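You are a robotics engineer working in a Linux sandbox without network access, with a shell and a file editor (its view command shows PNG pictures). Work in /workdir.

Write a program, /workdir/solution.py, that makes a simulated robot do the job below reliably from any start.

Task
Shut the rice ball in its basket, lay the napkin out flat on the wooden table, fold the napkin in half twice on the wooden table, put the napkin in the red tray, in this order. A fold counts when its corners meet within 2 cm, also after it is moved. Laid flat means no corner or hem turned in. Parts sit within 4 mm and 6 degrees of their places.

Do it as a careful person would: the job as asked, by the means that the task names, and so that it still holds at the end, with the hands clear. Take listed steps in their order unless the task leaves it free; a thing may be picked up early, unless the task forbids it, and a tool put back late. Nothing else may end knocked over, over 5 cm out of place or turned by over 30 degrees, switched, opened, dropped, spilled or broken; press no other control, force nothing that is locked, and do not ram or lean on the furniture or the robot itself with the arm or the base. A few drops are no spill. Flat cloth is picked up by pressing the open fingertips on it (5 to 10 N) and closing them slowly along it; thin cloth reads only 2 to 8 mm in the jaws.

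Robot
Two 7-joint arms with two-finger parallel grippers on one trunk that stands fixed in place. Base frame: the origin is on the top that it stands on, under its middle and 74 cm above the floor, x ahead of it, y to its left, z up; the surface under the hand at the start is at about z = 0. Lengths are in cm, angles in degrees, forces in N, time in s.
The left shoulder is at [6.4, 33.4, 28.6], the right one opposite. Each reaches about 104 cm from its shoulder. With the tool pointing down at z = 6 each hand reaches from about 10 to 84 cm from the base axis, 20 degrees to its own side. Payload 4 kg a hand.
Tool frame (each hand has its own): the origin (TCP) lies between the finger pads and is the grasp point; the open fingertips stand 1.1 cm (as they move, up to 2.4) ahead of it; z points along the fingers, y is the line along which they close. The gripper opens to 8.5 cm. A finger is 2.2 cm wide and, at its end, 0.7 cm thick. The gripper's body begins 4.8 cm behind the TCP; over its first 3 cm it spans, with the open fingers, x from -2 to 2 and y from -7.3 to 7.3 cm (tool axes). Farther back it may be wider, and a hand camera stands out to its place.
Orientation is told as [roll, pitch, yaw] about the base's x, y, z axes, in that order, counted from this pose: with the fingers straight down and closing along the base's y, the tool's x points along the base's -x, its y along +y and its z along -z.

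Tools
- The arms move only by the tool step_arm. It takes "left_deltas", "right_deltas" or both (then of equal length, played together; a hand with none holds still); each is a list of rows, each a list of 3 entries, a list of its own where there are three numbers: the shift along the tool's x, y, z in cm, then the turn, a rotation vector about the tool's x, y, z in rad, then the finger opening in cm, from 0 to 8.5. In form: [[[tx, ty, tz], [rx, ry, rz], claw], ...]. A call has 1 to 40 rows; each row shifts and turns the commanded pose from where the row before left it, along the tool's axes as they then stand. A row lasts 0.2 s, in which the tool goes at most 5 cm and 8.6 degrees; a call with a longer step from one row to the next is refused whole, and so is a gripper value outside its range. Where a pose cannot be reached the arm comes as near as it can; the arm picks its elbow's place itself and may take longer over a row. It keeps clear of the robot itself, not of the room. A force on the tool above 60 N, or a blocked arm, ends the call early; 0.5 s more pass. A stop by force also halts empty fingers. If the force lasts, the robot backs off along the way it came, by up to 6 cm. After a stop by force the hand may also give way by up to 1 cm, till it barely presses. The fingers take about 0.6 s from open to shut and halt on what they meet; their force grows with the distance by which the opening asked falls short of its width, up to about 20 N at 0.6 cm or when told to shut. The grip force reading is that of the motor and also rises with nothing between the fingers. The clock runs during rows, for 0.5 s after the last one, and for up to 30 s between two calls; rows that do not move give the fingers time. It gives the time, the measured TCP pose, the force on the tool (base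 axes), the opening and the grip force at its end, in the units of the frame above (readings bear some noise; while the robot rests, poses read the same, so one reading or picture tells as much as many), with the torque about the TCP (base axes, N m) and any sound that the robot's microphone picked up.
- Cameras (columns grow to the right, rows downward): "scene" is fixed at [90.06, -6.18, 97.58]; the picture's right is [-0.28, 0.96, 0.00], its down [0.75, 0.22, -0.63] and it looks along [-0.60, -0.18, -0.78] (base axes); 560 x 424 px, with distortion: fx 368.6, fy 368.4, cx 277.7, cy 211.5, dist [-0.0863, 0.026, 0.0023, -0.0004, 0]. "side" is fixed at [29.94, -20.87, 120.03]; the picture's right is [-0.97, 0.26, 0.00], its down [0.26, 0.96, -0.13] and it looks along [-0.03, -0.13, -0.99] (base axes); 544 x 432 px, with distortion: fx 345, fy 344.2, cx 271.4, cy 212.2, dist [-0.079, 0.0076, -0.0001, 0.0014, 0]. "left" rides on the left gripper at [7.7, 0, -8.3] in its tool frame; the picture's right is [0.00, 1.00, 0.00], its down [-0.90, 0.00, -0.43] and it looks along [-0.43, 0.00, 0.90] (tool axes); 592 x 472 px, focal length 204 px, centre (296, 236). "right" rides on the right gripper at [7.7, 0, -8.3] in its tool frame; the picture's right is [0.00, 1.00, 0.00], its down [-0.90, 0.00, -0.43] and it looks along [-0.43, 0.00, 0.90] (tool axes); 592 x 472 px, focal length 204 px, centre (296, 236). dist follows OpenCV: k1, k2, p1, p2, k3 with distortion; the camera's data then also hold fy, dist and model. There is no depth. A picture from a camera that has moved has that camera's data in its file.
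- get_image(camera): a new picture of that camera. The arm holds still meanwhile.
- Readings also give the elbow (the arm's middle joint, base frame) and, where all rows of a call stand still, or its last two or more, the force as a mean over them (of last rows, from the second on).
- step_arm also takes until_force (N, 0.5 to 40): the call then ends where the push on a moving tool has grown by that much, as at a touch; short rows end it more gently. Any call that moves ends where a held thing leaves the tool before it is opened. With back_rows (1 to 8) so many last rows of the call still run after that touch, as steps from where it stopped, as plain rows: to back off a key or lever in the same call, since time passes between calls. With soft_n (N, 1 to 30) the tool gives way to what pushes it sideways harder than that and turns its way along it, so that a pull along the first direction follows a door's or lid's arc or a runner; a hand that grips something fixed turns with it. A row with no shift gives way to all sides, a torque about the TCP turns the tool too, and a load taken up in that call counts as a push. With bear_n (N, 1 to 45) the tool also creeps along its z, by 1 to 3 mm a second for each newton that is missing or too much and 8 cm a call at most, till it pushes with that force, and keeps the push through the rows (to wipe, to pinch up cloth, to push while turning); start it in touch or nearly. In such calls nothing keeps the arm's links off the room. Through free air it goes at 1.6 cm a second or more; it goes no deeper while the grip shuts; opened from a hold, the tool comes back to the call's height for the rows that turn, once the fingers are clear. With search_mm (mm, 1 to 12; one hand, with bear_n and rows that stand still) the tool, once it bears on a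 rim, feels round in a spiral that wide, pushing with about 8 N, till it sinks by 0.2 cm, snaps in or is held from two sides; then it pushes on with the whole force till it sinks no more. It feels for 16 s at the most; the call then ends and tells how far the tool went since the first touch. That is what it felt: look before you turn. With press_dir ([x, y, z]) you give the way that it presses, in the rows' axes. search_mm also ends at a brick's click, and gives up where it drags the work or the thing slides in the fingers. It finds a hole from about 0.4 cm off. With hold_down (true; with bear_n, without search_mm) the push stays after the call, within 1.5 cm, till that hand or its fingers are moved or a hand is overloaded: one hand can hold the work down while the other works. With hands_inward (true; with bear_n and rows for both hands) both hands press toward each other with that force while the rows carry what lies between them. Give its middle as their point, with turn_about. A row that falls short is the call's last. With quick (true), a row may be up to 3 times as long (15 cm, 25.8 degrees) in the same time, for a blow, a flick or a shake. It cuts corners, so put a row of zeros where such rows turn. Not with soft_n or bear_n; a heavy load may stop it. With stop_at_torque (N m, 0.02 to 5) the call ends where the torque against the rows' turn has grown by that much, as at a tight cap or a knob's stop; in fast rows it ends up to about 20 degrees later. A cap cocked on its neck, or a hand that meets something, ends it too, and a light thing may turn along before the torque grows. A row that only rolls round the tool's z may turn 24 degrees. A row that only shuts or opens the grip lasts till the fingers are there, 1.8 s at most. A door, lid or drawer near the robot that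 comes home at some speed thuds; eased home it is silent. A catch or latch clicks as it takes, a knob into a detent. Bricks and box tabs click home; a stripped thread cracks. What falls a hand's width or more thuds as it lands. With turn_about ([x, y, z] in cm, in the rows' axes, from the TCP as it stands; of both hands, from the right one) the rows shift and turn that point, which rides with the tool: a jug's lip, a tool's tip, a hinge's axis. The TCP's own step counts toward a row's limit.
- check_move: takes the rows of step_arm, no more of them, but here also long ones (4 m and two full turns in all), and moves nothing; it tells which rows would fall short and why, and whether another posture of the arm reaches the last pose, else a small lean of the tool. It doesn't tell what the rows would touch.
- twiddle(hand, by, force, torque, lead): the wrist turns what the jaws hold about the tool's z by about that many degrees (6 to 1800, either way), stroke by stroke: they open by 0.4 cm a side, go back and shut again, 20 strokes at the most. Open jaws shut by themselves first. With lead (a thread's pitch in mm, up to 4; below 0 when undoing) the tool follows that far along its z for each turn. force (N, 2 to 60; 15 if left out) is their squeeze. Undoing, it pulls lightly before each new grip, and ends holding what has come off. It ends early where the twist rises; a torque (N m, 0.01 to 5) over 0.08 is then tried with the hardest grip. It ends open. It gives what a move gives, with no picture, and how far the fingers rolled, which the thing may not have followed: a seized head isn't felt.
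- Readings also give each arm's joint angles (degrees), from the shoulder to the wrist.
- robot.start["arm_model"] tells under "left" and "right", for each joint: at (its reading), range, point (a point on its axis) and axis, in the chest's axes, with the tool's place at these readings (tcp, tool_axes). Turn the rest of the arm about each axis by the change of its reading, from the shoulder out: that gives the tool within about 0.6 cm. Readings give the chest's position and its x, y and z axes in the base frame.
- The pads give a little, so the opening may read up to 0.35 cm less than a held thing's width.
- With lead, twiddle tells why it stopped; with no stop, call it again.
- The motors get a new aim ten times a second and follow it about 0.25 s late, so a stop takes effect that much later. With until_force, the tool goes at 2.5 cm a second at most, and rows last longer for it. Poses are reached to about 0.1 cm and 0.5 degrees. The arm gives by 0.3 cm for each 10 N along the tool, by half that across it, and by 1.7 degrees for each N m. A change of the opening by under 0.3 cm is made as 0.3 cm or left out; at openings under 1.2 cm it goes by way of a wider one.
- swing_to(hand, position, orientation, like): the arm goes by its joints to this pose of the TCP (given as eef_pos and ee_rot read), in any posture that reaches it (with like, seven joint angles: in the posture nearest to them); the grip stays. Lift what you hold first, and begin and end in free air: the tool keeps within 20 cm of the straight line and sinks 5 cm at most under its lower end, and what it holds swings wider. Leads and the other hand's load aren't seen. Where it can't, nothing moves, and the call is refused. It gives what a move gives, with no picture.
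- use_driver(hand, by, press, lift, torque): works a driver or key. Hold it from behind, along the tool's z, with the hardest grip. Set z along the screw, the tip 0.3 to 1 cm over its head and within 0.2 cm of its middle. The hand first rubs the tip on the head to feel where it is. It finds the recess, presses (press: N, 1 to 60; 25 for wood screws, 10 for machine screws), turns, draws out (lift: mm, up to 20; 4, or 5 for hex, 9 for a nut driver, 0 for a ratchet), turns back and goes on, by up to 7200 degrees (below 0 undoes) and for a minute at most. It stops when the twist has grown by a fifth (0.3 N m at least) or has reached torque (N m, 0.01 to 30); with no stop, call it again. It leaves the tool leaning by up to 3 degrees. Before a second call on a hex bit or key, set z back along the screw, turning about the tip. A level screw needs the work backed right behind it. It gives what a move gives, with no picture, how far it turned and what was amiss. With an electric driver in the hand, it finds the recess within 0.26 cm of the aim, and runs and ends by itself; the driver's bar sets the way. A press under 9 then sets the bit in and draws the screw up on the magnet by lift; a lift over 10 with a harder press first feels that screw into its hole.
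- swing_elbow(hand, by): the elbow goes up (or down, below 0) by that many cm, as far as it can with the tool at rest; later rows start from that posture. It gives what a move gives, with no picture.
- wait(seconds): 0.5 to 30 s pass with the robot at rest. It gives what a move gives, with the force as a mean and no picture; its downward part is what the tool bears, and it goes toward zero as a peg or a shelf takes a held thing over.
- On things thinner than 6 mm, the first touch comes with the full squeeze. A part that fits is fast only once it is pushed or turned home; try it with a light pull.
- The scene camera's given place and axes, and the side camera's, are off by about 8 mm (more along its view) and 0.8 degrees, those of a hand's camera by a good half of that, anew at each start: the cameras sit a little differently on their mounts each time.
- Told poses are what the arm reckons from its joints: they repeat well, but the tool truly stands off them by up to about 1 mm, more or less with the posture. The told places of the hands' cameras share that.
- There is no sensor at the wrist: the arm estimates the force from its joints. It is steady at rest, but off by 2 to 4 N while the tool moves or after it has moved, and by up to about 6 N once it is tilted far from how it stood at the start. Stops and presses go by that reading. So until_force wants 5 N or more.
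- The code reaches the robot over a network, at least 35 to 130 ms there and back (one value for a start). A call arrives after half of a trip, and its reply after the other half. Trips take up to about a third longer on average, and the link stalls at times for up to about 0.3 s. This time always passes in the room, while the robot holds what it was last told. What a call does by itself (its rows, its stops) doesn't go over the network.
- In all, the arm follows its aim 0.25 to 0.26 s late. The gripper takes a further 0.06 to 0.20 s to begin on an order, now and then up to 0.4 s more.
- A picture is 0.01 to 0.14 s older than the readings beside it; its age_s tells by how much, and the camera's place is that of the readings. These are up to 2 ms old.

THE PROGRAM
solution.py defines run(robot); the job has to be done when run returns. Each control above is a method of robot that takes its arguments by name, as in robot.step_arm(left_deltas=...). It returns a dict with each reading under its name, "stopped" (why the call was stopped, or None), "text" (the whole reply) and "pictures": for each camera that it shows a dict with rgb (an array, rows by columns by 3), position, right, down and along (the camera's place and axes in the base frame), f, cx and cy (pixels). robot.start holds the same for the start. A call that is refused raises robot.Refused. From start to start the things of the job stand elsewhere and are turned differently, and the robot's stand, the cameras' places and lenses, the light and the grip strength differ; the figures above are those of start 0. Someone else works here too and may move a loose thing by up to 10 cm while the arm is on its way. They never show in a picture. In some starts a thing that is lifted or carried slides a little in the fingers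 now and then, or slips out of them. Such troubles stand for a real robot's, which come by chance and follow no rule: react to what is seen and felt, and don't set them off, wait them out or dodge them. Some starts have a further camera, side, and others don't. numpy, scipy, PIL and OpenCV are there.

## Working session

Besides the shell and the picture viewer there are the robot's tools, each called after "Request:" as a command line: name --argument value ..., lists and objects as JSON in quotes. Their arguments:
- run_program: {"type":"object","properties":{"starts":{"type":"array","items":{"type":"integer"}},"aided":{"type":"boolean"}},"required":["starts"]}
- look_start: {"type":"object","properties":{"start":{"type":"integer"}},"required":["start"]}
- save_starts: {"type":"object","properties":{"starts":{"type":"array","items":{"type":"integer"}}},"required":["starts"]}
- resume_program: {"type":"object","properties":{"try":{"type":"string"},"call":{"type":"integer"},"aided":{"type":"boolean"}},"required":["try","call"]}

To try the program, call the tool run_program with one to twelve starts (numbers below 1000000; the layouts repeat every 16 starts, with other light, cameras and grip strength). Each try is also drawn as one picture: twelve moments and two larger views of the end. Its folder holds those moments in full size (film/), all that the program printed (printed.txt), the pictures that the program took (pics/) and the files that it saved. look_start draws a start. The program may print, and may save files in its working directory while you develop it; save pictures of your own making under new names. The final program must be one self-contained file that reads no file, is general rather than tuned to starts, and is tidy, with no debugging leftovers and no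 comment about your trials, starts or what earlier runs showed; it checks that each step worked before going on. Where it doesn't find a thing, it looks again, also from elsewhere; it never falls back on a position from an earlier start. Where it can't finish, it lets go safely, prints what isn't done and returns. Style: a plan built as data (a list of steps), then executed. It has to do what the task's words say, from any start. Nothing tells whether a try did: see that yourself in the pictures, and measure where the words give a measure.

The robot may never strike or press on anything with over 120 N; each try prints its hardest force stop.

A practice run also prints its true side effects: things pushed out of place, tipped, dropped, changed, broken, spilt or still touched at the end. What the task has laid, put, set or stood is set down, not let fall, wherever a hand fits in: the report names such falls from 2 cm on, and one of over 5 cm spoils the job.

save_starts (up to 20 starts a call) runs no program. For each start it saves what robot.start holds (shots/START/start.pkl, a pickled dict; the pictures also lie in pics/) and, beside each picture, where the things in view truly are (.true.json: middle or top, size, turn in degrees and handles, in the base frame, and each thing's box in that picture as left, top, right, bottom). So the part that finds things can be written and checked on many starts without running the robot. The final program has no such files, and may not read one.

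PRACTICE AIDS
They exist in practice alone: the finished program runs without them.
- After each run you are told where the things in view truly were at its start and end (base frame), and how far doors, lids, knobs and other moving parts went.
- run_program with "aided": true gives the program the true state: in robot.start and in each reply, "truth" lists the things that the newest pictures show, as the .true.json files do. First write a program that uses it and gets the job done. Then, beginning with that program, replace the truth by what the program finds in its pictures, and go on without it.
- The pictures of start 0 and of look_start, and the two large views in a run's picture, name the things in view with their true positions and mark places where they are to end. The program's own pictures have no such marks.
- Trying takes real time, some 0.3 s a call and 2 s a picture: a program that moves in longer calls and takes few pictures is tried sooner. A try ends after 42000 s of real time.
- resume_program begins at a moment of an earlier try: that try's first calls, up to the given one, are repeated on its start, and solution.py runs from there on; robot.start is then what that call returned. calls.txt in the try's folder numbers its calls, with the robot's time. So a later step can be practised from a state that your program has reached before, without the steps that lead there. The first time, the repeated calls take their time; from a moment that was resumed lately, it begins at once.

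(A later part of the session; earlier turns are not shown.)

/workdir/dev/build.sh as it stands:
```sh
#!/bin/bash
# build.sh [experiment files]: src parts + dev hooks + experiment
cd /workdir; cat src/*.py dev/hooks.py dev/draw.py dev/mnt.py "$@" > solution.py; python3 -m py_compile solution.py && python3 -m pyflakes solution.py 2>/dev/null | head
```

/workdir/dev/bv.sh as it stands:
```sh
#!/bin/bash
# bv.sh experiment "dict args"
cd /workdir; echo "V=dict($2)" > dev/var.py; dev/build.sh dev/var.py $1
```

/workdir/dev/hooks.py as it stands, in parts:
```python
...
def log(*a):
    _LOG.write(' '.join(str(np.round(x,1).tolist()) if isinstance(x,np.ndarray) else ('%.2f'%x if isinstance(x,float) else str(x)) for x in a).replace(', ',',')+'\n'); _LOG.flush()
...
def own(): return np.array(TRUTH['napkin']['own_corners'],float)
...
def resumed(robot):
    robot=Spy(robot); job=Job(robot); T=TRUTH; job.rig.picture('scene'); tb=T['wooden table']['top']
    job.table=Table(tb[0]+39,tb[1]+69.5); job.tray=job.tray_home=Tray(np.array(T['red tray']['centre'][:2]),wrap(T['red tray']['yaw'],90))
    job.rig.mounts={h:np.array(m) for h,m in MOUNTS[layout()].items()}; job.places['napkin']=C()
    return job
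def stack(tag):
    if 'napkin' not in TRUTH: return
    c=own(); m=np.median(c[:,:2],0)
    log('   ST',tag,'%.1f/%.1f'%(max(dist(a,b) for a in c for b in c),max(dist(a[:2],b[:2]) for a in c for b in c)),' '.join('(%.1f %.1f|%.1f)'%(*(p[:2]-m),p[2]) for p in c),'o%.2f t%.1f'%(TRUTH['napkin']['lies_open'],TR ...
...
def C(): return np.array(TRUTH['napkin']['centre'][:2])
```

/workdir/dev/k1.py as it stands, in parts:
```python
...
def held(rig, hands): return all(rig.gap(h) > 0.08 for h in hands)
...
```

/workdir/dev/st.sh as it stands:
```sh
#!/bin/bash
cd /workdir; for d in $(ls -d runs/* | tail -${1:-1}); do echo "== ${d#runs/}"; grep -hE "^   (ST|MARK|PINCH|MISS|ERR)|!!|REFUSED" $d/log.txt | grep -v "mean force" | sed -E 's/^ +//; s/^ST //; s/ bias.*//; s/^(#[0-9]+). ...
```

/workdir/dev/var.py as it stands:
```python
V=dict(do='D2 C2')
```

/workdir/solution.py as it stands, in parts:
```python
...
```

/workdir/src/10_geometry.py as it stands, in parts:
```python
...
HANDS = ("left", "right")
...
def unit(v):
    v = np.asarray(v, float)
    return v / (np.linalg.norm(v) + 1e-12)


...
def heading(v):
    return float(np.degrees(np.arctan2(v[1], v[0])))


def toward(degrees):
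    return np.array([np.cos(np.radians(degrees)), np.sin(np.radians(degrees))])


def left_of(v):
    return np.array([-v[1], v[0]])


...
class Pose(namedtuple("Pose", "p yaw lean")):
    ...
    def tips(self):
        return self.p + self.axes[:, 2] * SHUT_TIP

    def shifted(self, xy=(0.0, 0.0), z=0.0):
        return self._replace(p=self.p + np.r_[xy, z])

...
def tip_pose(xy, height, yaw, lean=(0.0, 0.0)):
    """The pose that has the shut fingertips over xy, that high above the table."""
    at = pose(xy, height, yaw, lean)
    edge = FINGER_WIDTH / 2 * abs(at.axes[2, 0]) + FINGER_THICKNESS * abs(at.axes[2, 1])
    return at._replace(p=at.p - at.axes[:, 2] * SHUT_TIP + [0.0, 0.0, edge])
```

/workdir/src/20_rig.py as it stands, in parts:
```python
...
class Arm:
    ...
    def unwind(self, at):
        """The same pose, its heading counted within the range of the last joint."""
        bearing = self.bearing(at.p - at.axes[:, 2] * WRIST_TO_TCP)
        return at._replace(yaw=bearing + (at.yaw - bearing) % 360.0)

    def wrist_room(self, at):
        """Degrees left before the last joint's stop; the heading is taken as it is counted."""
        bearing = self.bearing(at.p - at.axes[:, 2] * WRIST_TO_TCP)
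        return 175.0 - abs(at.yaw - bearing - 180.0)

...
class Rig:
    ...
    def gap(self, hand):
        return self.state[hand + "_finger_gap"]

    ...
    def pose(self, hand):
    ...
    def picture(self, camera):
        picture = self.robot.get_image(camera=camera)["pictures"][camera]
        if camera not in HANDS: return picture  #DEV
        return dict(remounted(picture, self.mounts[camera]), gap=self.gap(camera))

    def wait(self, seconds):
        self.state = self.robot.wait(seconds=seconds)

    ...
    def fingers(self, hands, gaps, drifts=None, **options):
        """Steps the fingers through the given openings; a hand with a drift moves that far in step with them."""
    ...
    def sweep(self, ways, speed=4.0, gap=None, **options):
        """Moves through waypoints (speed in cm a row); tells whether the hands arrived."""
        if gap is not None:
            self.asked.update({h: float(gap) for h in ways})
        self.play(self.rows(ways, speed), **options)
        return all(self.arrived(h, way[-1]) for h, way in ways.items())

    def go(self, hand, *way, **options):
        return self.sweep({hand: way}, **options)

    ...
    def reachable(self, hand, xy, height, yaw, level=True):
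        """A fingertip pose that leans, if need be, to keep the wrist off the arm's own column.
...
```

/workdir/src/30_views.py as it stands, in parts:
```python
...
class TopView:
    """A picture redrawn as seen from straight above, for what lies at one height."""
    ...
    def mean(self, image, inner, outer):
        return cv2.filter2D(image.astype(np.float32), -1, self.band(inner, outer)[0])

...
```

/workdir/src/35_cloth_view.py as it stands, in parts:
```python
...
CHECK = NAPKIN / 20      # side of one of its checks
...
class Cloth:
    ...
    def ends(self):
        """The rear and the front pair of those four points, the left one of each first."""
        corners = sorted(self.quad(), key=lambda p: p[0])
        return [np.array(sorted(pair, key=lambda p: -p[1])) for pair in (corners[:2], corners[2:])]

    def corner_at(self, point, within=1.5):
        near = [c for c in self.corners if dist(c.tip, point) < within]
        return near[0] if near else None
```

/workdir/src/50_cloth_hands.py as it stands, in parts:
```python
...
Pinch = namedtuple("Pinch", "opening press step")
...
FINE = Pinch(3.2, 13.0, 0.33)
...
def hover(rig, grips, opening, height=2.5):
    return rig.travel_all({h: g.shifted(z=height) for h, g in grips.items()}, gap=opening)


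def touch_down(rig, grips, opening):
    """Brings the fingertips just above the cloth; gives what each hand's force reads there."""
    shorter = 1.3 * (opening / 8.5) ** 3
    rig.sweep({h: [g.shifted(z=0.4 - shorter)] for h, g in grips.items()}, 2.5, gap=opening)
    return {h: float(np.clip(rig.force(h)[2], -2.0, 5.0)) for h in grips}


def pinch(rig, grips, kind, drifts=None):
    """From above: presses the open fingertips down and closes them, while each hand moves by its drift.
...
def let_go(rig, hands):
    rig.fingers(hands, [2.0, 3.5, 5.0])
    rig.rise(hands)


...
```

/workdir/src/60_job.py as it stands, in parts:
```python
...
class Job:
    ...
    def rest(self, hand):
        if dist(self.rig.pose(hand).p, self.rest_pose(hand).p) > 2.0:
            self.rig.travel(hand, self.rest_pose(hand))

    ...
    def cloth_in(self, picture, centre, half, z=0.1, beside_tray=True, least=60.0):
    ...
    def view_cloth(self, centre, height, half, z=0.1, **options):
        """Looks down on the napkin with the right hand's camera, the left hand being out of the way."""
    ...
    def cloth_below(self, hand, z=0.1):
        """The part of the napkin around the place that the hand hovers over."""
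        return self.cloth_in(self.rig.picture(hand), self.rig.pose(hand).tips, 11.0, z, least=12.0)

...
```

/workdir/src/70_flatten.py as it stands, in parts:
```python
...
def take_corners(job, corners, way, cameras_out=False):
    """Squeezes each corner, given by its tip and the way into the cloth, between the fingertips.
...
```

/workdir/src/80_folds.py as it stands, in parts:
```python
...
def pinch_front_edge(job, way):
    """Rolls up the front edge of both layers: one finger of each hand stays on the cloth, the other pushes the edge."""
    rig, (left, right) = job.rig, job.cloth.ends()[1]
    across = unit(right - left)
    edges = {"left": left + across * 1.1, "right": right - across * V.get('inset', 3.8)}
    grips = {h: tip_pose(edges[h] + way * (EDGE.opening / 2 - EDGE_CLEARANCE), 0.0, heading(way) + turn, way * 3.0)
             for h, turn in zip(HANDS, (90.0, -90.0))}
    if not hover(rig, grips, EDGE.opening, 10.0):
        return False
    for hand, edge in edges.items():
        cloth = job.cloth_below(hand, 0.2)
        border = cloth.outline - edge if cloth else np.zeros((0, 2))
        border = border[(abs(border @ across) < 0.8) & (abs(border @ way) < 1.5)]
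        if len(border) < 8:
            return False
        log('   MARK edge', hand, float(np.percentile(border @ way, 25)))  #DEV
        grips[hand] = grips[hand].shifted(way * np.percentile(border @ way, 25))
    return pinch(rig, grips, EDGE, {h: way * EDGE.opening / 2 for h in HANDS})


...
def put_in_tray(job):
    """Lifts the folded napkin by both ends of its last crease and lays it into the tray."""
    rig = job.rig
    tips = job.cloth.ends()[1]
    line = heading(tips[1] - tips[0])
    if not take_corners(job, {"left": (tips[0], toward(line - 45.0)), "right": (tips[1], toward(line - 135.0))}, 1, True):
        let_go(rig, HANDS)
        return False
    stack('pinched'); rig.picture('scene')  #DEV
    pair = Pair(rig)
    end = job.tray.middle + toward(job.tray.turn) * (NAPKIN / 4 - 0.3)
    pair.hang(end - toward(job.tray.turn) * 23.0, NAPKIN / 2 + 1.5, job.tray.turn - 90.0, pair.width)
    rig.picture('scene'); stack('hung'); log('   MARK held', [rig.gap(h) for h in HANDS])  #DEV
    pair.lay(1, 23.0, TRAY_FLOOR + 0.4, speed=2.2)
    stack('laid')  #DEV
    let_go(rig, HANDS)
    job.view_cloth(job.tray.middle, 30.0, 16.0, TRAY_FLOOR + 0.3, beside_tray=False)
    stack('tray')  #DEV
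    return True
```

```bash
cd /workdir; d=$(ls -d runs/* | tail -1); grep -E "MARK|!!" $d/log.txt | sed -E 's/^(#[0-9]+).*!!/\1/' | cut -c1-220
```

```text
#5 stops so far: 1 / stopped in row 13 (left hand): the arm was blocked (hand on the other arm); the commanded pose is now the measured one
   MARK (0,180,180,0,0) tips 12.16 [35.0,6.1,11.9] [35.0,-6.1,11.9] [-0.3,-0.3] [-0.1,0.3] [-0.3,-1.2,-0.2] stopped in row 13 (left hand): the arm was blocked (hand on 
#6 stops so far: 1
#7 stops so far: 1
#8 stops so far: 2 / stopped in row 13 (left hand): the arm was blocked (hand on the other arm); the commanded pose is now the measured one
   MARK (4,180,180,0,0) tips 12.81 [35.2,6.4,11.7] [35.0,-6.4,11.7] [-0.2,-1.6] [-0.5,2.0] [-1.4,0.5,0.3] stopped in row 13 (left hand): the arm was blocked (hand on 
#9 stops so far: 2
#10 stops so far: 2
#11 stops so far: 2
#12 stops so far: 2
#13 stops so far: 2
   MARK (0,180,180,10,10) tips 7.90 [35.1,3.9,12.0] [35.2,-4.0,11.9] [-0.3,-13.1] [0.3,13.4] [-2.7,35.4,2.0] None
#14 stops so far: 2
#15 stops so far: 2
#16 stops so far: 2
   MARK (4,180,180,3,20) tips 7.92 [35.3,4.2,11.7] [35.3,-3.7,12.4] [-0.0,-6.6] [0.4,23.8] [-0.7,37.6,1.6] None
#17 stops so far: 2
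#18 stops so far: 2
#19 stops so far: 2
   MARK (4,180,180,3,30) tips 6.69 [35.3,3.5,12.0] [35.3,-3.2,12.5] [0.1,-5.5] [-0.2,32.3] [0.7,22.4,3.3] None
#20 stops so far: 2
#21 stops so far: 2
#22 stops so far: 2
   MARK (0,180,180,20,20) tips 5.44 [35.0,2.7,12.2] [35.0,-2.7,12.1] [-0.1,-20.5] [-0.0,20.2] [-1.6,6.8,0.0] None
#23 stops so far: 2
#24 stops so far: 2
#25 stops so far: 3 / stopped in row 15 (left hand): the arm was blocked (hand on the other arm); the commanded pose is now the measured one
   MARK (4,270,180,0,3) tips 8.73 [35.1,4.3,12.1] [35.0,-4.4,11.7] [-0.1,-1.0] [0.0,3.2] [-1.4,-0.1,0.8] stopped in row 15 (left hand): the arm was blocked (hand on 
#26 stops so far: 3
#27 stops so far: 3
#28 stops so far: 3
#29 stops so far: 3
#30 stops so far: 3
   MARK (0,270,180,0,15) tips 5.89 [35.2,2.9,12.3] [35.0,-3.0,11.8] [0.1,-2.1] [-0.1,16.6] [-1.7,13.7,6.9] None
#31 stops so far: 3
#32 stops so far: 3
#33 stops so far: 4 / stopped in row 14 (left hand): the arm was blocked (hand on the other arm); the commanded pose is now the measured one
   MARK (0,270,90,0,0) tips 10.53 [35.0,5.2,12.0] [35.1,-5.3,11.9] [-0.2,-0.2] [-0.3,0.3] [-0.7,-0.6,0.6] stopped in row 14 (left hand): the arm was blocked (hand on 
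#34 stops so far: 4
#35 stops so far: 4
#36 stops so far: 4
#37 stops so far: 4
#38 stops so far: 5 / stopped in row 13 (left hand): the arm was blocked (arm near the other arm); the commanded pose is now the measured one
   MARK (0,225,135,0,0) tips 10.99 [34.9,5.5,12.0] [35.1,-5.5,12.0] [-0.1,0.0] [0.1,0.3] [-1.3,-1.6,-0.1] stopped in row 13 (left hand): the arm was blocked (arm near
#39 stops so far: 5
#40 stops so far: 5
#41 stops so far: 5
   MARK (0,225,135,0,20) tips 5.97 [35.1,3.1,11.8] [35.0,-2.9,12.5] [-0.3,-0.4] [0.2,20.7] [1.2,10.2,-0.7] None
#42 stops so far: 5
```

```bash
cd /workdir
cat > dev/e28.py <<'E'
def border_offset(picture, point, along, inward, z=0.3):
    view = TopView(picture, point, 7.0, z, step=0.05)
    steps = np.arange(-2 * CHECK + 0.025, 2 * CHECK, 0.05)
    strip = point + np.outer(np.arange(0.6, 2.6, 0.1), inward)
    shade = view.at(view.warmth, strip[:, None] + np.outer(steps, along)).mean(0)
    wave = shade @ np.exp(1j * np.pi * steps / CHECK)
    return np.angle(-wave * wave) * CHECK / (2 * np.pi)
def edge_grip(job,hand,edge,way,yaw,along,snap,shift,z=.2):
    rig=job.rig; K=Pinch(*V.get('K',(4.,8.,.4)))
    grip=tip_pose(edge+along*shift+way*(K.opening/2-V.get('clear',.5)),0.,yaw,way*V.get('lean',3.))
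    hover(rig,{hand:grip},K.opening,10.)
    pic=rig.picture(hand); cloth=job.cloth_in(pic,rig.pose(hand).tips,11.,z,least=12.)
    border=cloth.outline-edge-along*shift; border=border[(abs(border@along)<.8)&(abs(border@way)<1.5)]
    d=float(np.percentile(border@way,25)); e=float(border_offset(pic,edge,along,way)) if snap else 0.
    log('   MARK edge',hand,d,'along',e)
    grip=grip.shifted(way*d+along*e)
    return pinch(rig,{hand:grip},K,{hand:way*K.opening/2})
def lean_out(rig,hand,way,by,h=1.0):
    at=rig.pose(hand); rig.go(hand,tip_pose(at.tips[:2],h,at.yaw,way*by),speed=1.5)
def drape(job,way,start,end_h=.4,run=24.,top=None):
    rig=job.rig; held={h:rig.pose(h) for h in HANDS}; mid=(held['left'].tips+held['right'].tips)[:2]/2; top=top or V.get('top',19.5)
    def st(pts): return {h:[tip_pose(held[h].tips[:2]+s,z,held[h].yaw,held[h].lean) for s,z in pts] for h in HANDS}
    d=start-mid
    rig.sweep(st([(d*0,2.5),(d*.3,.6*top),(d*.7,.95*top),(d,top)]),3.); rig.wait(1.); stack('hung'); rig.picture('scene'); log('   MARK held',[rig.gap(h) for h in HANDS])
    rig.sweep(st([(d+way*g,z) for g,z in ((5.,top-2.8),((run+3.5)/2,(top+end_h)/2-.3),(run-1.5,end_h+2.2),(run,end_h))]),2.2); stack('laid'); rig.picture('scene')
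def release(job,outs,end_h=.4):
    rig=job.rig; rig.fingers(HANDS,np.linspace(1.3,V.get('op',2.5),3)); stack('opened')
    rig.sweep({h:[rig.pose(h).shifted(outs[h]*a,up) for a,up in V.get('rel',((1.5,.9),(4.,1.2),(4.,10.)))] for h in HANDS},1.5); stack('released')
def D2(job):
    rig=job.rig; rear,front=job.cloth.ends(); along=unit(front.mean(0)-rear.mean(0)); w=left_of(along)
    k0,k2=(rear+front)/2
    edge_grip(job,'right',k2,w,heading(along)+180,along,True,V.get('s',-.875))
    if V.get('k0','fine')=='fine':
        g=tip_pose(k0-w*1.2,0.,heading(along)+270); hover(rig,{'left':g},FINE.opening,10.)
        e=float(border_offset(rig.picture('left'),k0,along,-w)); log('   MARK k0',e)
        pinch(rig,{'left':g.shifted(along*e)},FINE)
    else:
        lean_out(rig,'right',w,24.); edge_grip(job,'left',k0,-w,heading(along)+180,along,True,V.get('s',-.875))
    drape(job,along,np.array([24.,0.]))
    release(job,{'left':w if V.get('k0','fine')!='fine' else along,'right':-w})
def C2(job):
    rig=job.rig; k0,k2=job.cloth.ends()[1]; w=unit(k0-k2); along=-left_of(w)
    edge_grip(job,'right',k2,w,heading(along)+180,along,False,V.get('s2',-1.1),.4)
    lean_out(rig,'right',w,24.); edge_grip(job,'left',k0,-w,heading(along)+180,along,False,V.get('s2',-1.1),.4); stack('pinched')
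    drape(job,along,np.array([24.,0.]))
    release(job,{'left':w,'right':-w})
def T3(job):
    rig=job.rig; tips=job.cloth.ends()[1]; line=heading(tips[1]-tips[0])
    take_corners(job,{"left":(tips[0],toward(line-45.)),"right":(tips[1],toward(line-135.))},1,True); stack('pinched')
    drape(job,toward(line+90),np.array([24.,0.]),top=19.); let_go(rig,HANDS); stack('released')
def run(robot):
    job=resumed(robot); rig=job.rig
    for k,name in enumerate(V['do'].split()):
        job.view_cloth(C(),46. if name=='D2' else 30.,24. if name=='D2' else 16.,.3); log('   MARK',name,rig.robot.n); stack('before')
        globals()[name](job)
    job.view_cloth(C(),30.,16.,.3); stack('end')
E
dev/bv.sh dev/e28.py "do='D2 C2'"
```

```text
(no output)
```

Request:
resume_program --try "049_start114" --call 145 --aided true

```text
start 114: the program ran to its end; ended at 338 s after 53 calls; force stops 0; side effects: rice tray was pushed out of place; picture: runs/053_start114/film.png
truly, at the start (base frame, cm): rice basket middle [43.6, -55.7, 4.0], turned 107.0 degrees; sticky rice ball middle [36.9, -66.2, 2.2], turned 1.0 degrees; woven lid middle [37.5, -85.1, 3.6], turned 150.0 degrees; napkin middle [15.5, -86.2, 1.7], its own corners [[20.6, -82.9, 0.1], [25.5, -90.4, 0.8], [16.0, -95.5, 0.1], [3.2, -81.4, 0.1]], 33% lying open; wooden table top [16.5, -27.5, 0.0], turned -90.0 degrees; rice tray top [37.8, -6.6, 0.4], turned 113.0 degrees; red tray middle [37.8, -6.6, 1.0], turned 113.0 degrees
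truly, at the end (base frame, cm): rice basket middle [43.7, -55.7, 4.0], turned 107.0 degrees; woven lid middle [43.7, -55.8, 7.6], turned 147.0 degrees; napkin middle [39.9, 4.2, 0.6], its own corners [[32.5, -7.0, 0.5], [27.0, 3.4, 0.5], [25.7, 6.9, 0.1], [35.4, -7.2, 0.1]], 32% lying open; wooden table top [16.5, -27.5, 0.0], turned -90.0 degrees; rice tray top [38.1, 27.4, 0.4], turned 90.0 degrees; red tray middle [38.1, 27.4, 1.0], turned 90.0 degrees
```

```bash
cd /workdir; dev/st.sh; ls $(ls -d runs/* | tail -1)
```

```text
== 053_start114
MARK D2 3
before 35.7/35.7 (-17.4 -0.2|1.0) (-17.9 0.2|0.1) (17.4 0.1|0.2) (17.8 -0.1|0.3) o0.51 t1.5
MARK edge right -0.19 along 0.06
PINCH [0.21]
MARK k0 -0.18
PINCH [0.21]
hung 12.5/8.3 (-3.4 -1.1|9.8) (-2.4 -0.3|9.0) (2.4 4.9|0.5) (4.1 0.3|6.5) o0.12 t21.6
MARK held [0.21,0.21]
laid 10.5/10.5 (-0.2 -0.1|0.9) (0.2 0.1|0.1) (-5.5 7.1|0.1) (2.1 -0.1|0.1) o0.26 t2.7
opened 10.3/10.3 (-0.2 -0.1|0.9) (0.2 0.1|0.1) (-5.6 6.8|0.1) (2.1 -0.1|0.1) o0.27 t3.0
released 10.6/10.6 (0.2 -1.7|1.1) (-0.2 0.3|0.1) (-5.5 7.2|0.1) (1.1 -0.3|0.1) o0.27 t5.7
MARK C2 27
before 10.5/10.4 (0.2 -1.6|0.9) (-0.2 0.3|0.1) (-5.4 7.2|0.1) (1.2 -0.3|0.1) o0.29 t2.8
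MARK edge right -0.14 along 0.00
PINCH [0.96]
MARK edge left -0.24 along 0.00
PINCH [0.36]
pinched 10.6/10.6 (0.1 -1.2|0.8) (-0.1 0.5|0.1) (-5.1 7.6|0.1) (1.7 -0.5|0.1) o0.26 t3.9
hung 16.2/15.2 (-0.2 -5.6|5.3) (-0.3 5.6|1.1) (0.2 8.7|0.1) (2.8 -6.3|5.8) o0.12 t22.5
MARK held [0.24,0.93]
laid 17.2/17.2 (2.2 -5.6|0.7) (-2.1 5.6|0.5) (-2.9 9.2|0.1) (4.9 -6.2|0.1) o0.30 t4.1
opened 17.2/17.2 (2.1 -5.6|0.6) (-2.1 5.6|0.5) (-2.9 9.2|0.1) (4.9 -6.1|0.1) o0.31 t4.0
released 17.1/17.1 (2.8 -5.2|0.5) (-2.8 5.2|0.5) (-4.1 8.7|0.1) (5.6 -5.4|0.1) o0.32 t4.0
end 17.1/17.1 (2.8 -5.2|0.5) (-2.8 5.2|0.5) (-4.1 8.7|0.1) (5.6 -5.4|0.1) o0.32 t4.0
calls.txt
film
film.png
log.txt
p001_scene.json
p001_scene.png
p003_right.json
p003_right.png
p005_right.json
p005_right.png
p013_left.json
p013_left.png
p021_scene.json
p021_scene.png
p023_scene.json
p023_scene.png
p027_right.json
p027_right.png
p029_right.json
p029_right.png
p037_left.json
p037_left.png
p045_scene.json
p045_scene.png
p047_scene.json
p047_scene.png
p053_right.json
p053_right.png
pics
printed.txt
solution.py
v01.png
v02.png
v03.png
v04.png
v05.png
v06.png
```

```bash
cd /workdir; cat dev/crop.py; d=runs/053_start114; python3 dev/crop.py v/a.png 3 420 053:114:3:26 053:114:21:26 053:114:23:26 053:114:27:20 2>&1 | tail -3; python3 - <<'E'
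import cv2,numpy as np
d='/workdir/runs/053_start114/'
ims=[cv2.resize(cv2.imread(d+f)[100:330,200:460],None,fx=2,fy=2,interpolation=cv2.INTER_CUBIC) for f in ('p021_scene.png','p023_scene.png')]
ims.append(cv2.resize(cv2.imread(d+'p027_right.png')[10:470,36:556],(520,460)))
cv2.imwrite('/workdir/v/b.png',np.hstack(ims))
E
```

```text
"""crop.py out cols tile  run:start:pic[:half[:dx:dy | cN]] ... : top views with the outline"""
exec(open('/workdir/dev/off.py').read())
out,cols,w=sys.argv[1],int(sys.argv[2]),int(sys.argv[3]); tiles=[]
for a in sys.argv[4:]:
    a=a.split(':'); d='runs/%s_start%s'%(a[0],a[1])
    for l,pic,cal in events(d):
        if pic and int(pic[0].split('/p')[-1][:3])==int(a[2]): break
    p,T,st=picture_of(pic,cal); half=float(a[3]) if len(a)>3 else 22.; oc=np.array(T['napkin']['own_corners'])
    c=oc[int(a[4][1:])][:2] if len(a)>4 else np.array(T['napkin']['centre'][:2])
    if half<12: im=TopView(p,c,half,.2,half*2/w).rgb[...,::-1].copy(); [cv2.circle(im,tuple(int(x) for x in ((o[:2]-c+half)/half/2*w)[::-1]),3,(0,0,255),-1) for o in oc]
    else: im=draw(cloth_of(p,T,half,centre=c,tray=False,least=12.),oc)
    im=cv2.resize(im,(w,w),interpolation=cv2.INTER_AREA); cv2.putText(im,':'.join(a[1:3]),(3,14),0,.5,(0,0,0),3); cv2.putText(im,':'.join(a[1:3]),(3,14),0,.5,(0,255,0),1); tiles.append(im)
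while len(tiles)%cols: tiles.append(0*tiles[0])
cv2.imwrite(out,np.vstack([np.hstack(tiles[i:i+cols]) for i in range(0,len(tiles),cols)]))
  File "<string>", line 404, in __init__
  File "<string>", line 382, in behind_gripper
KeyError: 'gap'
```

View /workdir/v/b.png

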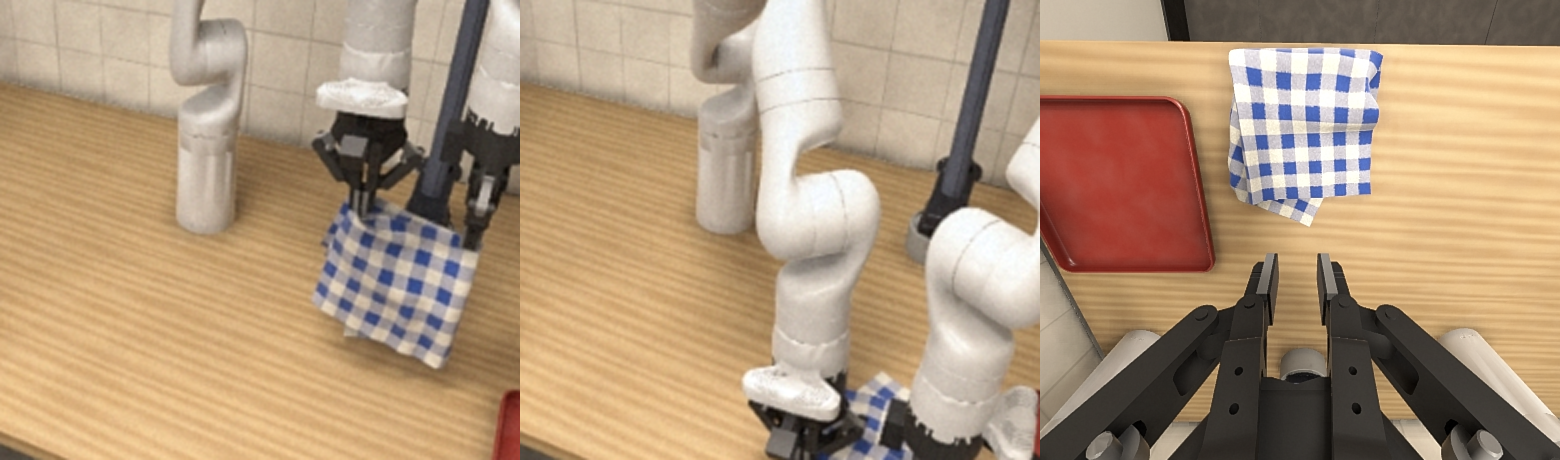

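```bash
cd /workdir
cat > dev/e29.py <<'E'
def run(robot):
    job=resumed(robot); rig=job.rig; job.view_cloth(C(),46.,24.,.2)
    rear,front=job.cloth.ends(); along=unit(front[1]-rear[1]); w=left_of(along); h='right'
    for k,t in enumerate(V['T']):
        t=dict(dict(op=4.,press=8.,step=.4,clear=.5,lean=3.,skew=0.,lean2=None),**t)
        edge=rear[1]+along*(V.get('x0',30.)-k*V.get('dx',8.5)); way=toward(heading(w)+t['skew'])
        extra=1.1*abs(np.tan(np.radians(t['skew'])))
        grip=tip_pose(edge+way*(t['op']/2-t['clear']-extra),0.,heading(way)+90,way*t['lean'])
        hover(rig,{h:grip},t['op'],10.); cloth=job.cloth_below(h,.2)
        b=cloth.outline-edge; b=b[(abs(b@along)<.8)&(abs(b@w)<2.)]; d=float(np.percentile(b@w,25)); grip=grip.shifted(w*d)
        bias=touch_down(rig,{h:grip},t['op']); f=t['press']+bias[h]
        rig.fingers([h],[t['op']]*5,bear_n=f); log('   MARK',t,d); log('   SHOT'); rig.picture(h)
        gaps=np.arange(t['op']-t['step'],1.19,-t['step'])
        for part in np.array_split(gaps,3):
            rig.fingers([h],part,{h:way*(rig.asked[h]-part[-1])/2},bear_n=f); log('   SHOT'); rig.picture(h)
        rig.fingers([h],[0.],{h:way*rig.asked[h]/2},bear_n=f); rig.fingers([h],[0.],bear_n=f)
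        rig.sweep({h:[rig.pose(h).shifted(z=.5)]},.6); log('   SHOT'); rig.picture(h); log('   PINCH',rig.gap(h))
        at=rig.pose(h); rig.go(h,at.shifted(z=2.5),speed=1.5); log('   SHOT'); rig.picture(h)
        rig.go(h,at,speed=1.5); rig.fingers([h],[1.5,2.5]); rig.sweep({h:[at.shifted(-way*1.5,.7),at.shifted(-way*5,.7),at.shifted(-way*5,8)]},1.5)
E
cat > dev/own.py <<'E'
"""own.py out cols [run dir] : crops of the SHOT pictures round the fingertips"""
import sys,glob,re,cv2,numpy as np
d=sys.argv[3] if len(sys.argv)>3 else sorted(glob.glob('/workdir/runs/*'))[-1]; L=open(d+'/log.txt').read().split('\n'); T=[]
for i,l in enumerate(L):
    if l.startswith('   SHOT'):
        n,_,c=L[i+1].split(); im=cv2.imread('%s/p%03d_%s.png'%(d,int(n[1:]),c))[205:315,226:366]
        T.append(cv2.resize(im,None,fx=2,fy=2,interpolation=cv2.INTER_CUBIC))
c=int(sys.argv[2])
while len(T)%c: T.append(0*T[0])
cv2.imwrite(sys.argv[1],np.vstack([np.hstack(T[i:i+c]) for i in range(0,len(T),c)]))
E
dev/bv.sh dev/e29.py "T=[dict(),dict(lean=7.),dict(lean=5.,press=16.),dict(lean=4.,skew=35.,op=5.)]"
```

```text
(no output)
```

Request:
resume_program --try "049_start114" --call 145 --aided true

```text
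start 114: the program crashed; ended at 309 s after 65 calls; force stops 0; side effects: rice tray was pushed out of place; picture: runs/054_start114/film.png
truly, at the start (base frame, cm): rice basket middle [43.6, -55.7, 4.0], turned 107.0 degrees; sticky rice ball middle [36.9, -66.2, 2.2], turned 1.0 degrees; woven lid middle [37.5, -85.1, 3.6], turned 150.0 degrees; napkin middle [15.5, -86.2, 1.7], its own corners [[20.6, -82.9, 0.1], [25.5, -90.4, 0.8], [16.0, -95.5, 0.1], [3.2, -81.4, 0.1]], 33% lying open; wooden table top [16.5, -27.5, 0.0], turned -90.0 degrees; rice tray top [37.8, -6.6, 0.4], turned 113.0 degrees; red tray middle [37.8, -6.6, 1.0], turned 113.0 degrees
truly, at the end (base frame, cm): rice basket middle [43.7, -55.7, 4.0], turned 107.0 degrees; woven lid middle [43.7, -55.8, 7.6], turned 147.0 degrees; napkin middle [34.5, -1.9, 0.3], its own corners [[16.5, -11.3, 0.6], [16.8, -9.0, 0.1], [50.7, -7.8, 0.1], [50.8, -11.1, 0.1]], 51% lying open; wooden table top [16.5, -27.5, 0.0], turned -90.0 degrees; rice tray top [38.1, 27.4, 0.4], turned 90.0 degrees; red tray middle [38.1, 27.4, 1.0], turned 90.0 degrees
Traceback (most recent call last):
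  File "solution.py", line 1729, in run
    b=cloth.outline-edge; b=b[(abs(b@along)<.8)&(abs(b@w)<2.)]; d=float(np.percentile(b@w,25)); grip=grip.shifted(w*d)
                                                                        ~~~~~~~~~~~~~^^^^^^^^
IndexError: index -1 is out of bounds for axis 0 with size 0
```

```bash
cd /workdir; dev/st.sh; python3 dev/own.py v/a.png 6; d=$(ls -d runs/* | tail -1); grep -A14 MARK $d/log.txt | grep step_ | sed -E 's/ el.*//' | head -30
```

```text
== 054_start114
MARK {'op': 4.0,'press': 8.0,'step': 0.4,'clear': 0.5,'lean': 3.0,'skew': 0.0,'lean2': None} -0.15
PINCH 0.33
MARK {'op': 4.0,'press': 8.0,'step': 0.4,'clear': 0.5,'lean': 7.0,'skew': 0.0,'lean2': None} -1.44
PINCH 0.24
MARK {'op': 4.0,'press': 16.0,'step': 0.4,'clear': 0.5,'lean': 5.0,'skew': 0.0,'lean2': None} -1.94
PINCH 0.21
    slices_having_nans = np.isnan(arr[-1, ...])
                                  ~~~^^^^^^^^^
IndexError: index -1 is out of bounds for axis 0 with size 0
#9 t=255.3 step_ R [47.1,-6.5,2.4] [-3,0,-180] g2.79/2 F[0,-4,8]
#11 t=256.4 step_ R [47.1,-6.0,2.5] [-3,0,-180] g1.83/2 F[0,-1,8]
#13 t=257.4 step_ R [47.1,-5.5,2.5] [-3,0,-179] g1.17/0 F[-2,-2,6]
#15 t=258.8 step_ R [47.1,-4.9,2.5] [-3,0,-180] g0.33/8 F[0,-2,6]
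#16 t=259.6 step_ R [47.1,-4.9,2.5] [-3,0,-180] g0.33/8 F[0,-2,6]
#17 t=260.7 step_ R [47.0,-4.9,2.6] [-3,0,-180] g0.33/7 F[0,0,-1]
#29 t=275.2 step_ R [38.6,-8.1,2.6] [-7,0,-180] g2.64/2 F[-1,-3,8]
#31 t=276.3 step_ R [38.6,-7.6,2.6] [-7,0,-180] g1.95/2 F[-2,-3,8]
#33 t=277.8 step_ R [38.6,-7.2,2.5] [-7,0,-180] g1.17/2 F[0,-4,10]
#35 t=278.7 step_ R [38.6,-6.4,2.5] [-7,0,-180] g0.24/5 F[0,0,7]
#36 t=279.5 step_ R [38.6,-6.4,2.5] [-7,0,-180] g0.24/5 F[-1,0,8]
#37 t=280.7 step_ R [38.6,-6.4,2.6] [-7,0,-180] g0.24/5 F[0,1,1]
#49 t=293.8 step_ R [30.0,-8.7,2.5] [-4,0,-180] g2.91/4 F[-1,-7,15]
#51 t=294.9 step_ R [30.0,-8.3,2.5] [-4,0,-180] g2.01/3 F[-1,-6,17]
#53 t=296.0 step_ R [30.0,-7.9,2.5] [-5,0,-179] g1.17/2 F[0,-6,14]
#55 t=297.3 step_ R [30.0,-7.0,2.5] [-5,0,-180] g0.21/12 F[0,-3,14]
#56 t=298.1 step_ R [30.0,-7.0,2.5] [-5,0,-180] g0.21/12 F[0,-3,16]
#57 t=299.3 step_ R [29.9,-7.0,2.6] [-5,0,-179] g0.21/12 F[2,1,6]
```

View /workdir/v/a.png

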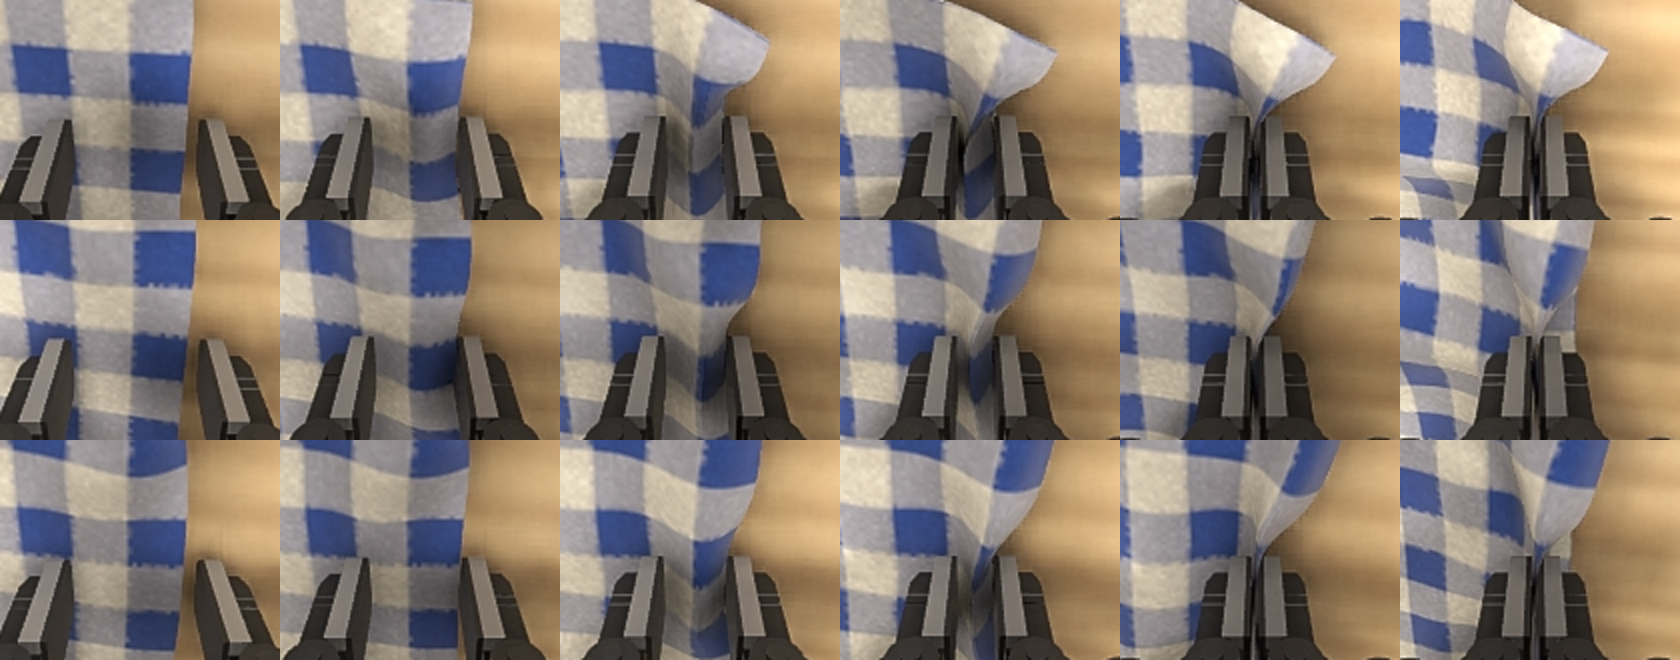

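```bash
cd /workdir
cat > dev/e30.py <<'E'
def run(robot):
    job=resumed(robot); rig=job.rig; h='right'
    for name,depth in V['T']:
        job.view_cloth(C(),30.,16.,.3); rear,front=job.cloth.ends()
        tip={'K1':rear[0],'K3':rear[1],'K0':front[0],'K2':front[1]}[name]
        inward=toward(np.round((heading(job.cloth.middle-tip)-45)/90)*90+45); op=min(8.5,2*(depth+1.1)+1.2)
        yaw=heading(inward); arm=rig.arms[h]
        if arm.wrist_room(arm.unwind(pose(tip,5.,yaw)))<15: h='left'; job.rest('right')
        else: h='right'
        grip=rig.reachable(h,tip+inward*depth,0.,yaw); hover(rig,{h:grip},op,10.)
        cloth=job.cloth_below(h,.3); c=cloth.corner_at(tip,2.)
        if c: grip=grip.shifted(c.tip-tip)
        bias=touch_down(rig,{h:grip},op); f=6.+bias[h]
        rig.fingers([h],[op]*5,bear_n=f); log('   MARK',name,depth,h,c and c.tip-tip); stack('before'); log('   SHOT'); rig.picture(h)
        for part in np.array_split(np.arange(op-.5,1.19,-.5),3):
            rig.fingers([h],part,bear_n=f); log('   SHOT'); rig.picture(h)
        rig.fingers([h],[0.],bear_n=f); rig.fingers([h],[0.],bear_n=f)
        rig.sweep({h:[rig.pose(h).shifted(z=.5)]},.6); log('   SHOT'); rig.picture(h); log('   PINCH',rig.gap(h)); stack('pinched')
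        at=rig.pose(h); rig.go(h,at.shifted(inward*.7,3.5),speed=1.5); log('   SHOT'); rig.picture(h); stack('lifted')
        rig.go(h,at,speed=1.5); let_go(rig,[h]); stack('released'); h='right'
E
sed -i 's/\[205:315,226:366\]/[190:320,211:381]/; s/fx=2,fy=2/fx=1.6,fy=1.6/' dev/own.py
dev/bv.sh dev/e30.py "T=[('K0',1.3),('K2',2.4),('K3',2.4),('K1',1.3)]"
```

```text
(no output)
```

Request:
resume_program --try "049_start114" --call 161 --aided true

```text
start 114: the program ran to its end; ended at 419 s after 95 calls; force stops 0; side effects: rice tray was pushed out of place; picture: runs/055_start114/film.png
truly, at the start (base frame, cm): rice basket middle [43.6, -55.7, 4.0], turned 107.0 degrees; sticky rice ball middle [36.9, -66.2, 2.2], turned 1.0 degrees; woven lid middle [37.5, -85.1, 3.6], turned 150.0 degrees; napkin middle [15.5, -86.2, 1.7], its own corners [[20.6, -82.9, 0.1], [25.5, -90.4, 0.8], [16.0, -95.5, 0.1], [3.2, -81.4, 0.1]], 33% lying open; wooden table top [16.5, -27.5, 0.0], turned -90.0 degrees; rice tray top [37.8, -6.6, 0.4], turned 113.0 degrees; red tray middle [37.8, -6.6, 1.0], turned 113.0 degrees
truly, at the end (base frame, cm): rice basket middle [43.7, -55.7, 4.0], turned 107.0 degrees; woven lid middle [43.7, -55.8, 7.6], turned 147.0 degrees; napkin middle [25.7, 0.1, 0.4], its own corners [[16.8, -7.8, 0.3], [17.0, -8.1, 0.1], [18.3, -8.3, 1.0], [16.7, -7.8, 0.7]], 24% lying open; wooden table top [16.5, -27.5, 0.0], turned -90.0 degrees; rice tray top [38.1, 27.4, 0.4], turned 90.0 degrees; red tray middle [38.1, 27.4, 1.0], turned 90.0 degrees
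```

```bash
cd /workdir; dev/st.sh; python3 dev/own.py v/a.png 6
```

```text
== 055_start114
MARK K0 1.30 right [-0.3,-0.1]
before 2.0/1.9 (-0.1 -0.4|0.7) (-0.4 0.1|0.1) (1.5 -0.1|0.5) (0.1 0.0|0.7) o0.26 t1.6
PINCH 0.21
pinched 2.0/2.0 (-0.2 -0.4|0.6) (-0.5 0.1|0.1) (1.5 -0.0|0.5) (0.1 0.1|0.6) o0.23 t2.9
lifted 1.9/1.9 (-0.1 -0.4|0.6) (-0.4 0.0|0.1) (1.5 -0.1|0.5) (0.1 0.0|0.7) o0.22 t6.5
released 1.9/1.9 (-0.1 -0.5|0.7) (-0.4 0.0|0.1) (1.5 -0.1|0.5) (0.1 0.0|0.7) o0.25 t1.8
MARK K2 2.40 right [-0.2,-0.4]
before 1.9/1.9 (-0.1 -0.5|0.7) (-0.4 0.0|0.1) (1.5 -0.1|0.5) (0.1 0.0|0.7) o0.25 t1.8
PINCH 0.45
pinched 2.7/2.6 (-0.1 -0.2|0.5) (-0.9 0.2|0.2) (1.7 -0.2|0.5) (0.1 0.2|0.6) o0.22 t3.9
lifted 2.6/2.5 (-0.1 -0.2|0.6) (-0.8 0.2|0.2) (1.7 -0.2|0.6) (0.1 0.3|0.6) o0.21 t7.2
released 2.4/2.3 (-0.1 -0.2|0.5) (-0.7 0.3|0.1) (1.5 -0.5|0.6) (0.0 0.2|0.6) o0.24 t3.2
MARK K3 2.40 left [-1.5,0.0]
before 2.4/2.3 (-0.1 -0.2|0.5) (-0.7 0.3|0.1) (1.5 -0.5|0.5) (0.0 0.2|0.6) o0.24 t3.2
PINCH 0.36
pinched 1.9/0.9 (0.1 -0.2|0.8) (-0.2 -0.2|0.9) (0.5 0.3|2.6) (-0.0 0.1|1.0) o0.22 t3.5
lifted 2.8/0.7 (-0.1 -0.1|4.3) (0.1 -0.1|3.4) (0.4 0.4|6.1) (-0.1 0.1|4.6) o0.21 t6.9
released 2.9/0.6 (0.1 -0.2|0.1) (-0.2 0.1|0.1) (0.1 0.4|2.9) (-0.1 -0.1|0.7) o0.24 t2.9
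MARK K1 1.30 right [-0.2,-0.0]
before 2.9/0.6 (0.1 -0.2|0.1) (-0.2 0.1|0.1) (0.1 0.4|2.9) (-0.1 -0.1|0.7) o0.24 t2.9
PINCH 0.24
pinched 1.8/1.6 (0.1 0.0|0.2) (-0.1 0.0|0.1) (1.4 -0.6|0.9) (-0.1 0.0|1.0) o0.23 t2.7
lifted 1.7/1.7 (0.0 0.2|0.3) (0.0 -0.1|0.1) (1.4 -0.4|0.9) (-0.2 0.2|0.8) o0.23 t6.3
released 1.7/1.7 (-0.1 0.1|0.3) (0.1 -0.2|0.1) (1.4 -0.4|1.0) (-0.2 0.1|0.7) o0.24 t2.2
```

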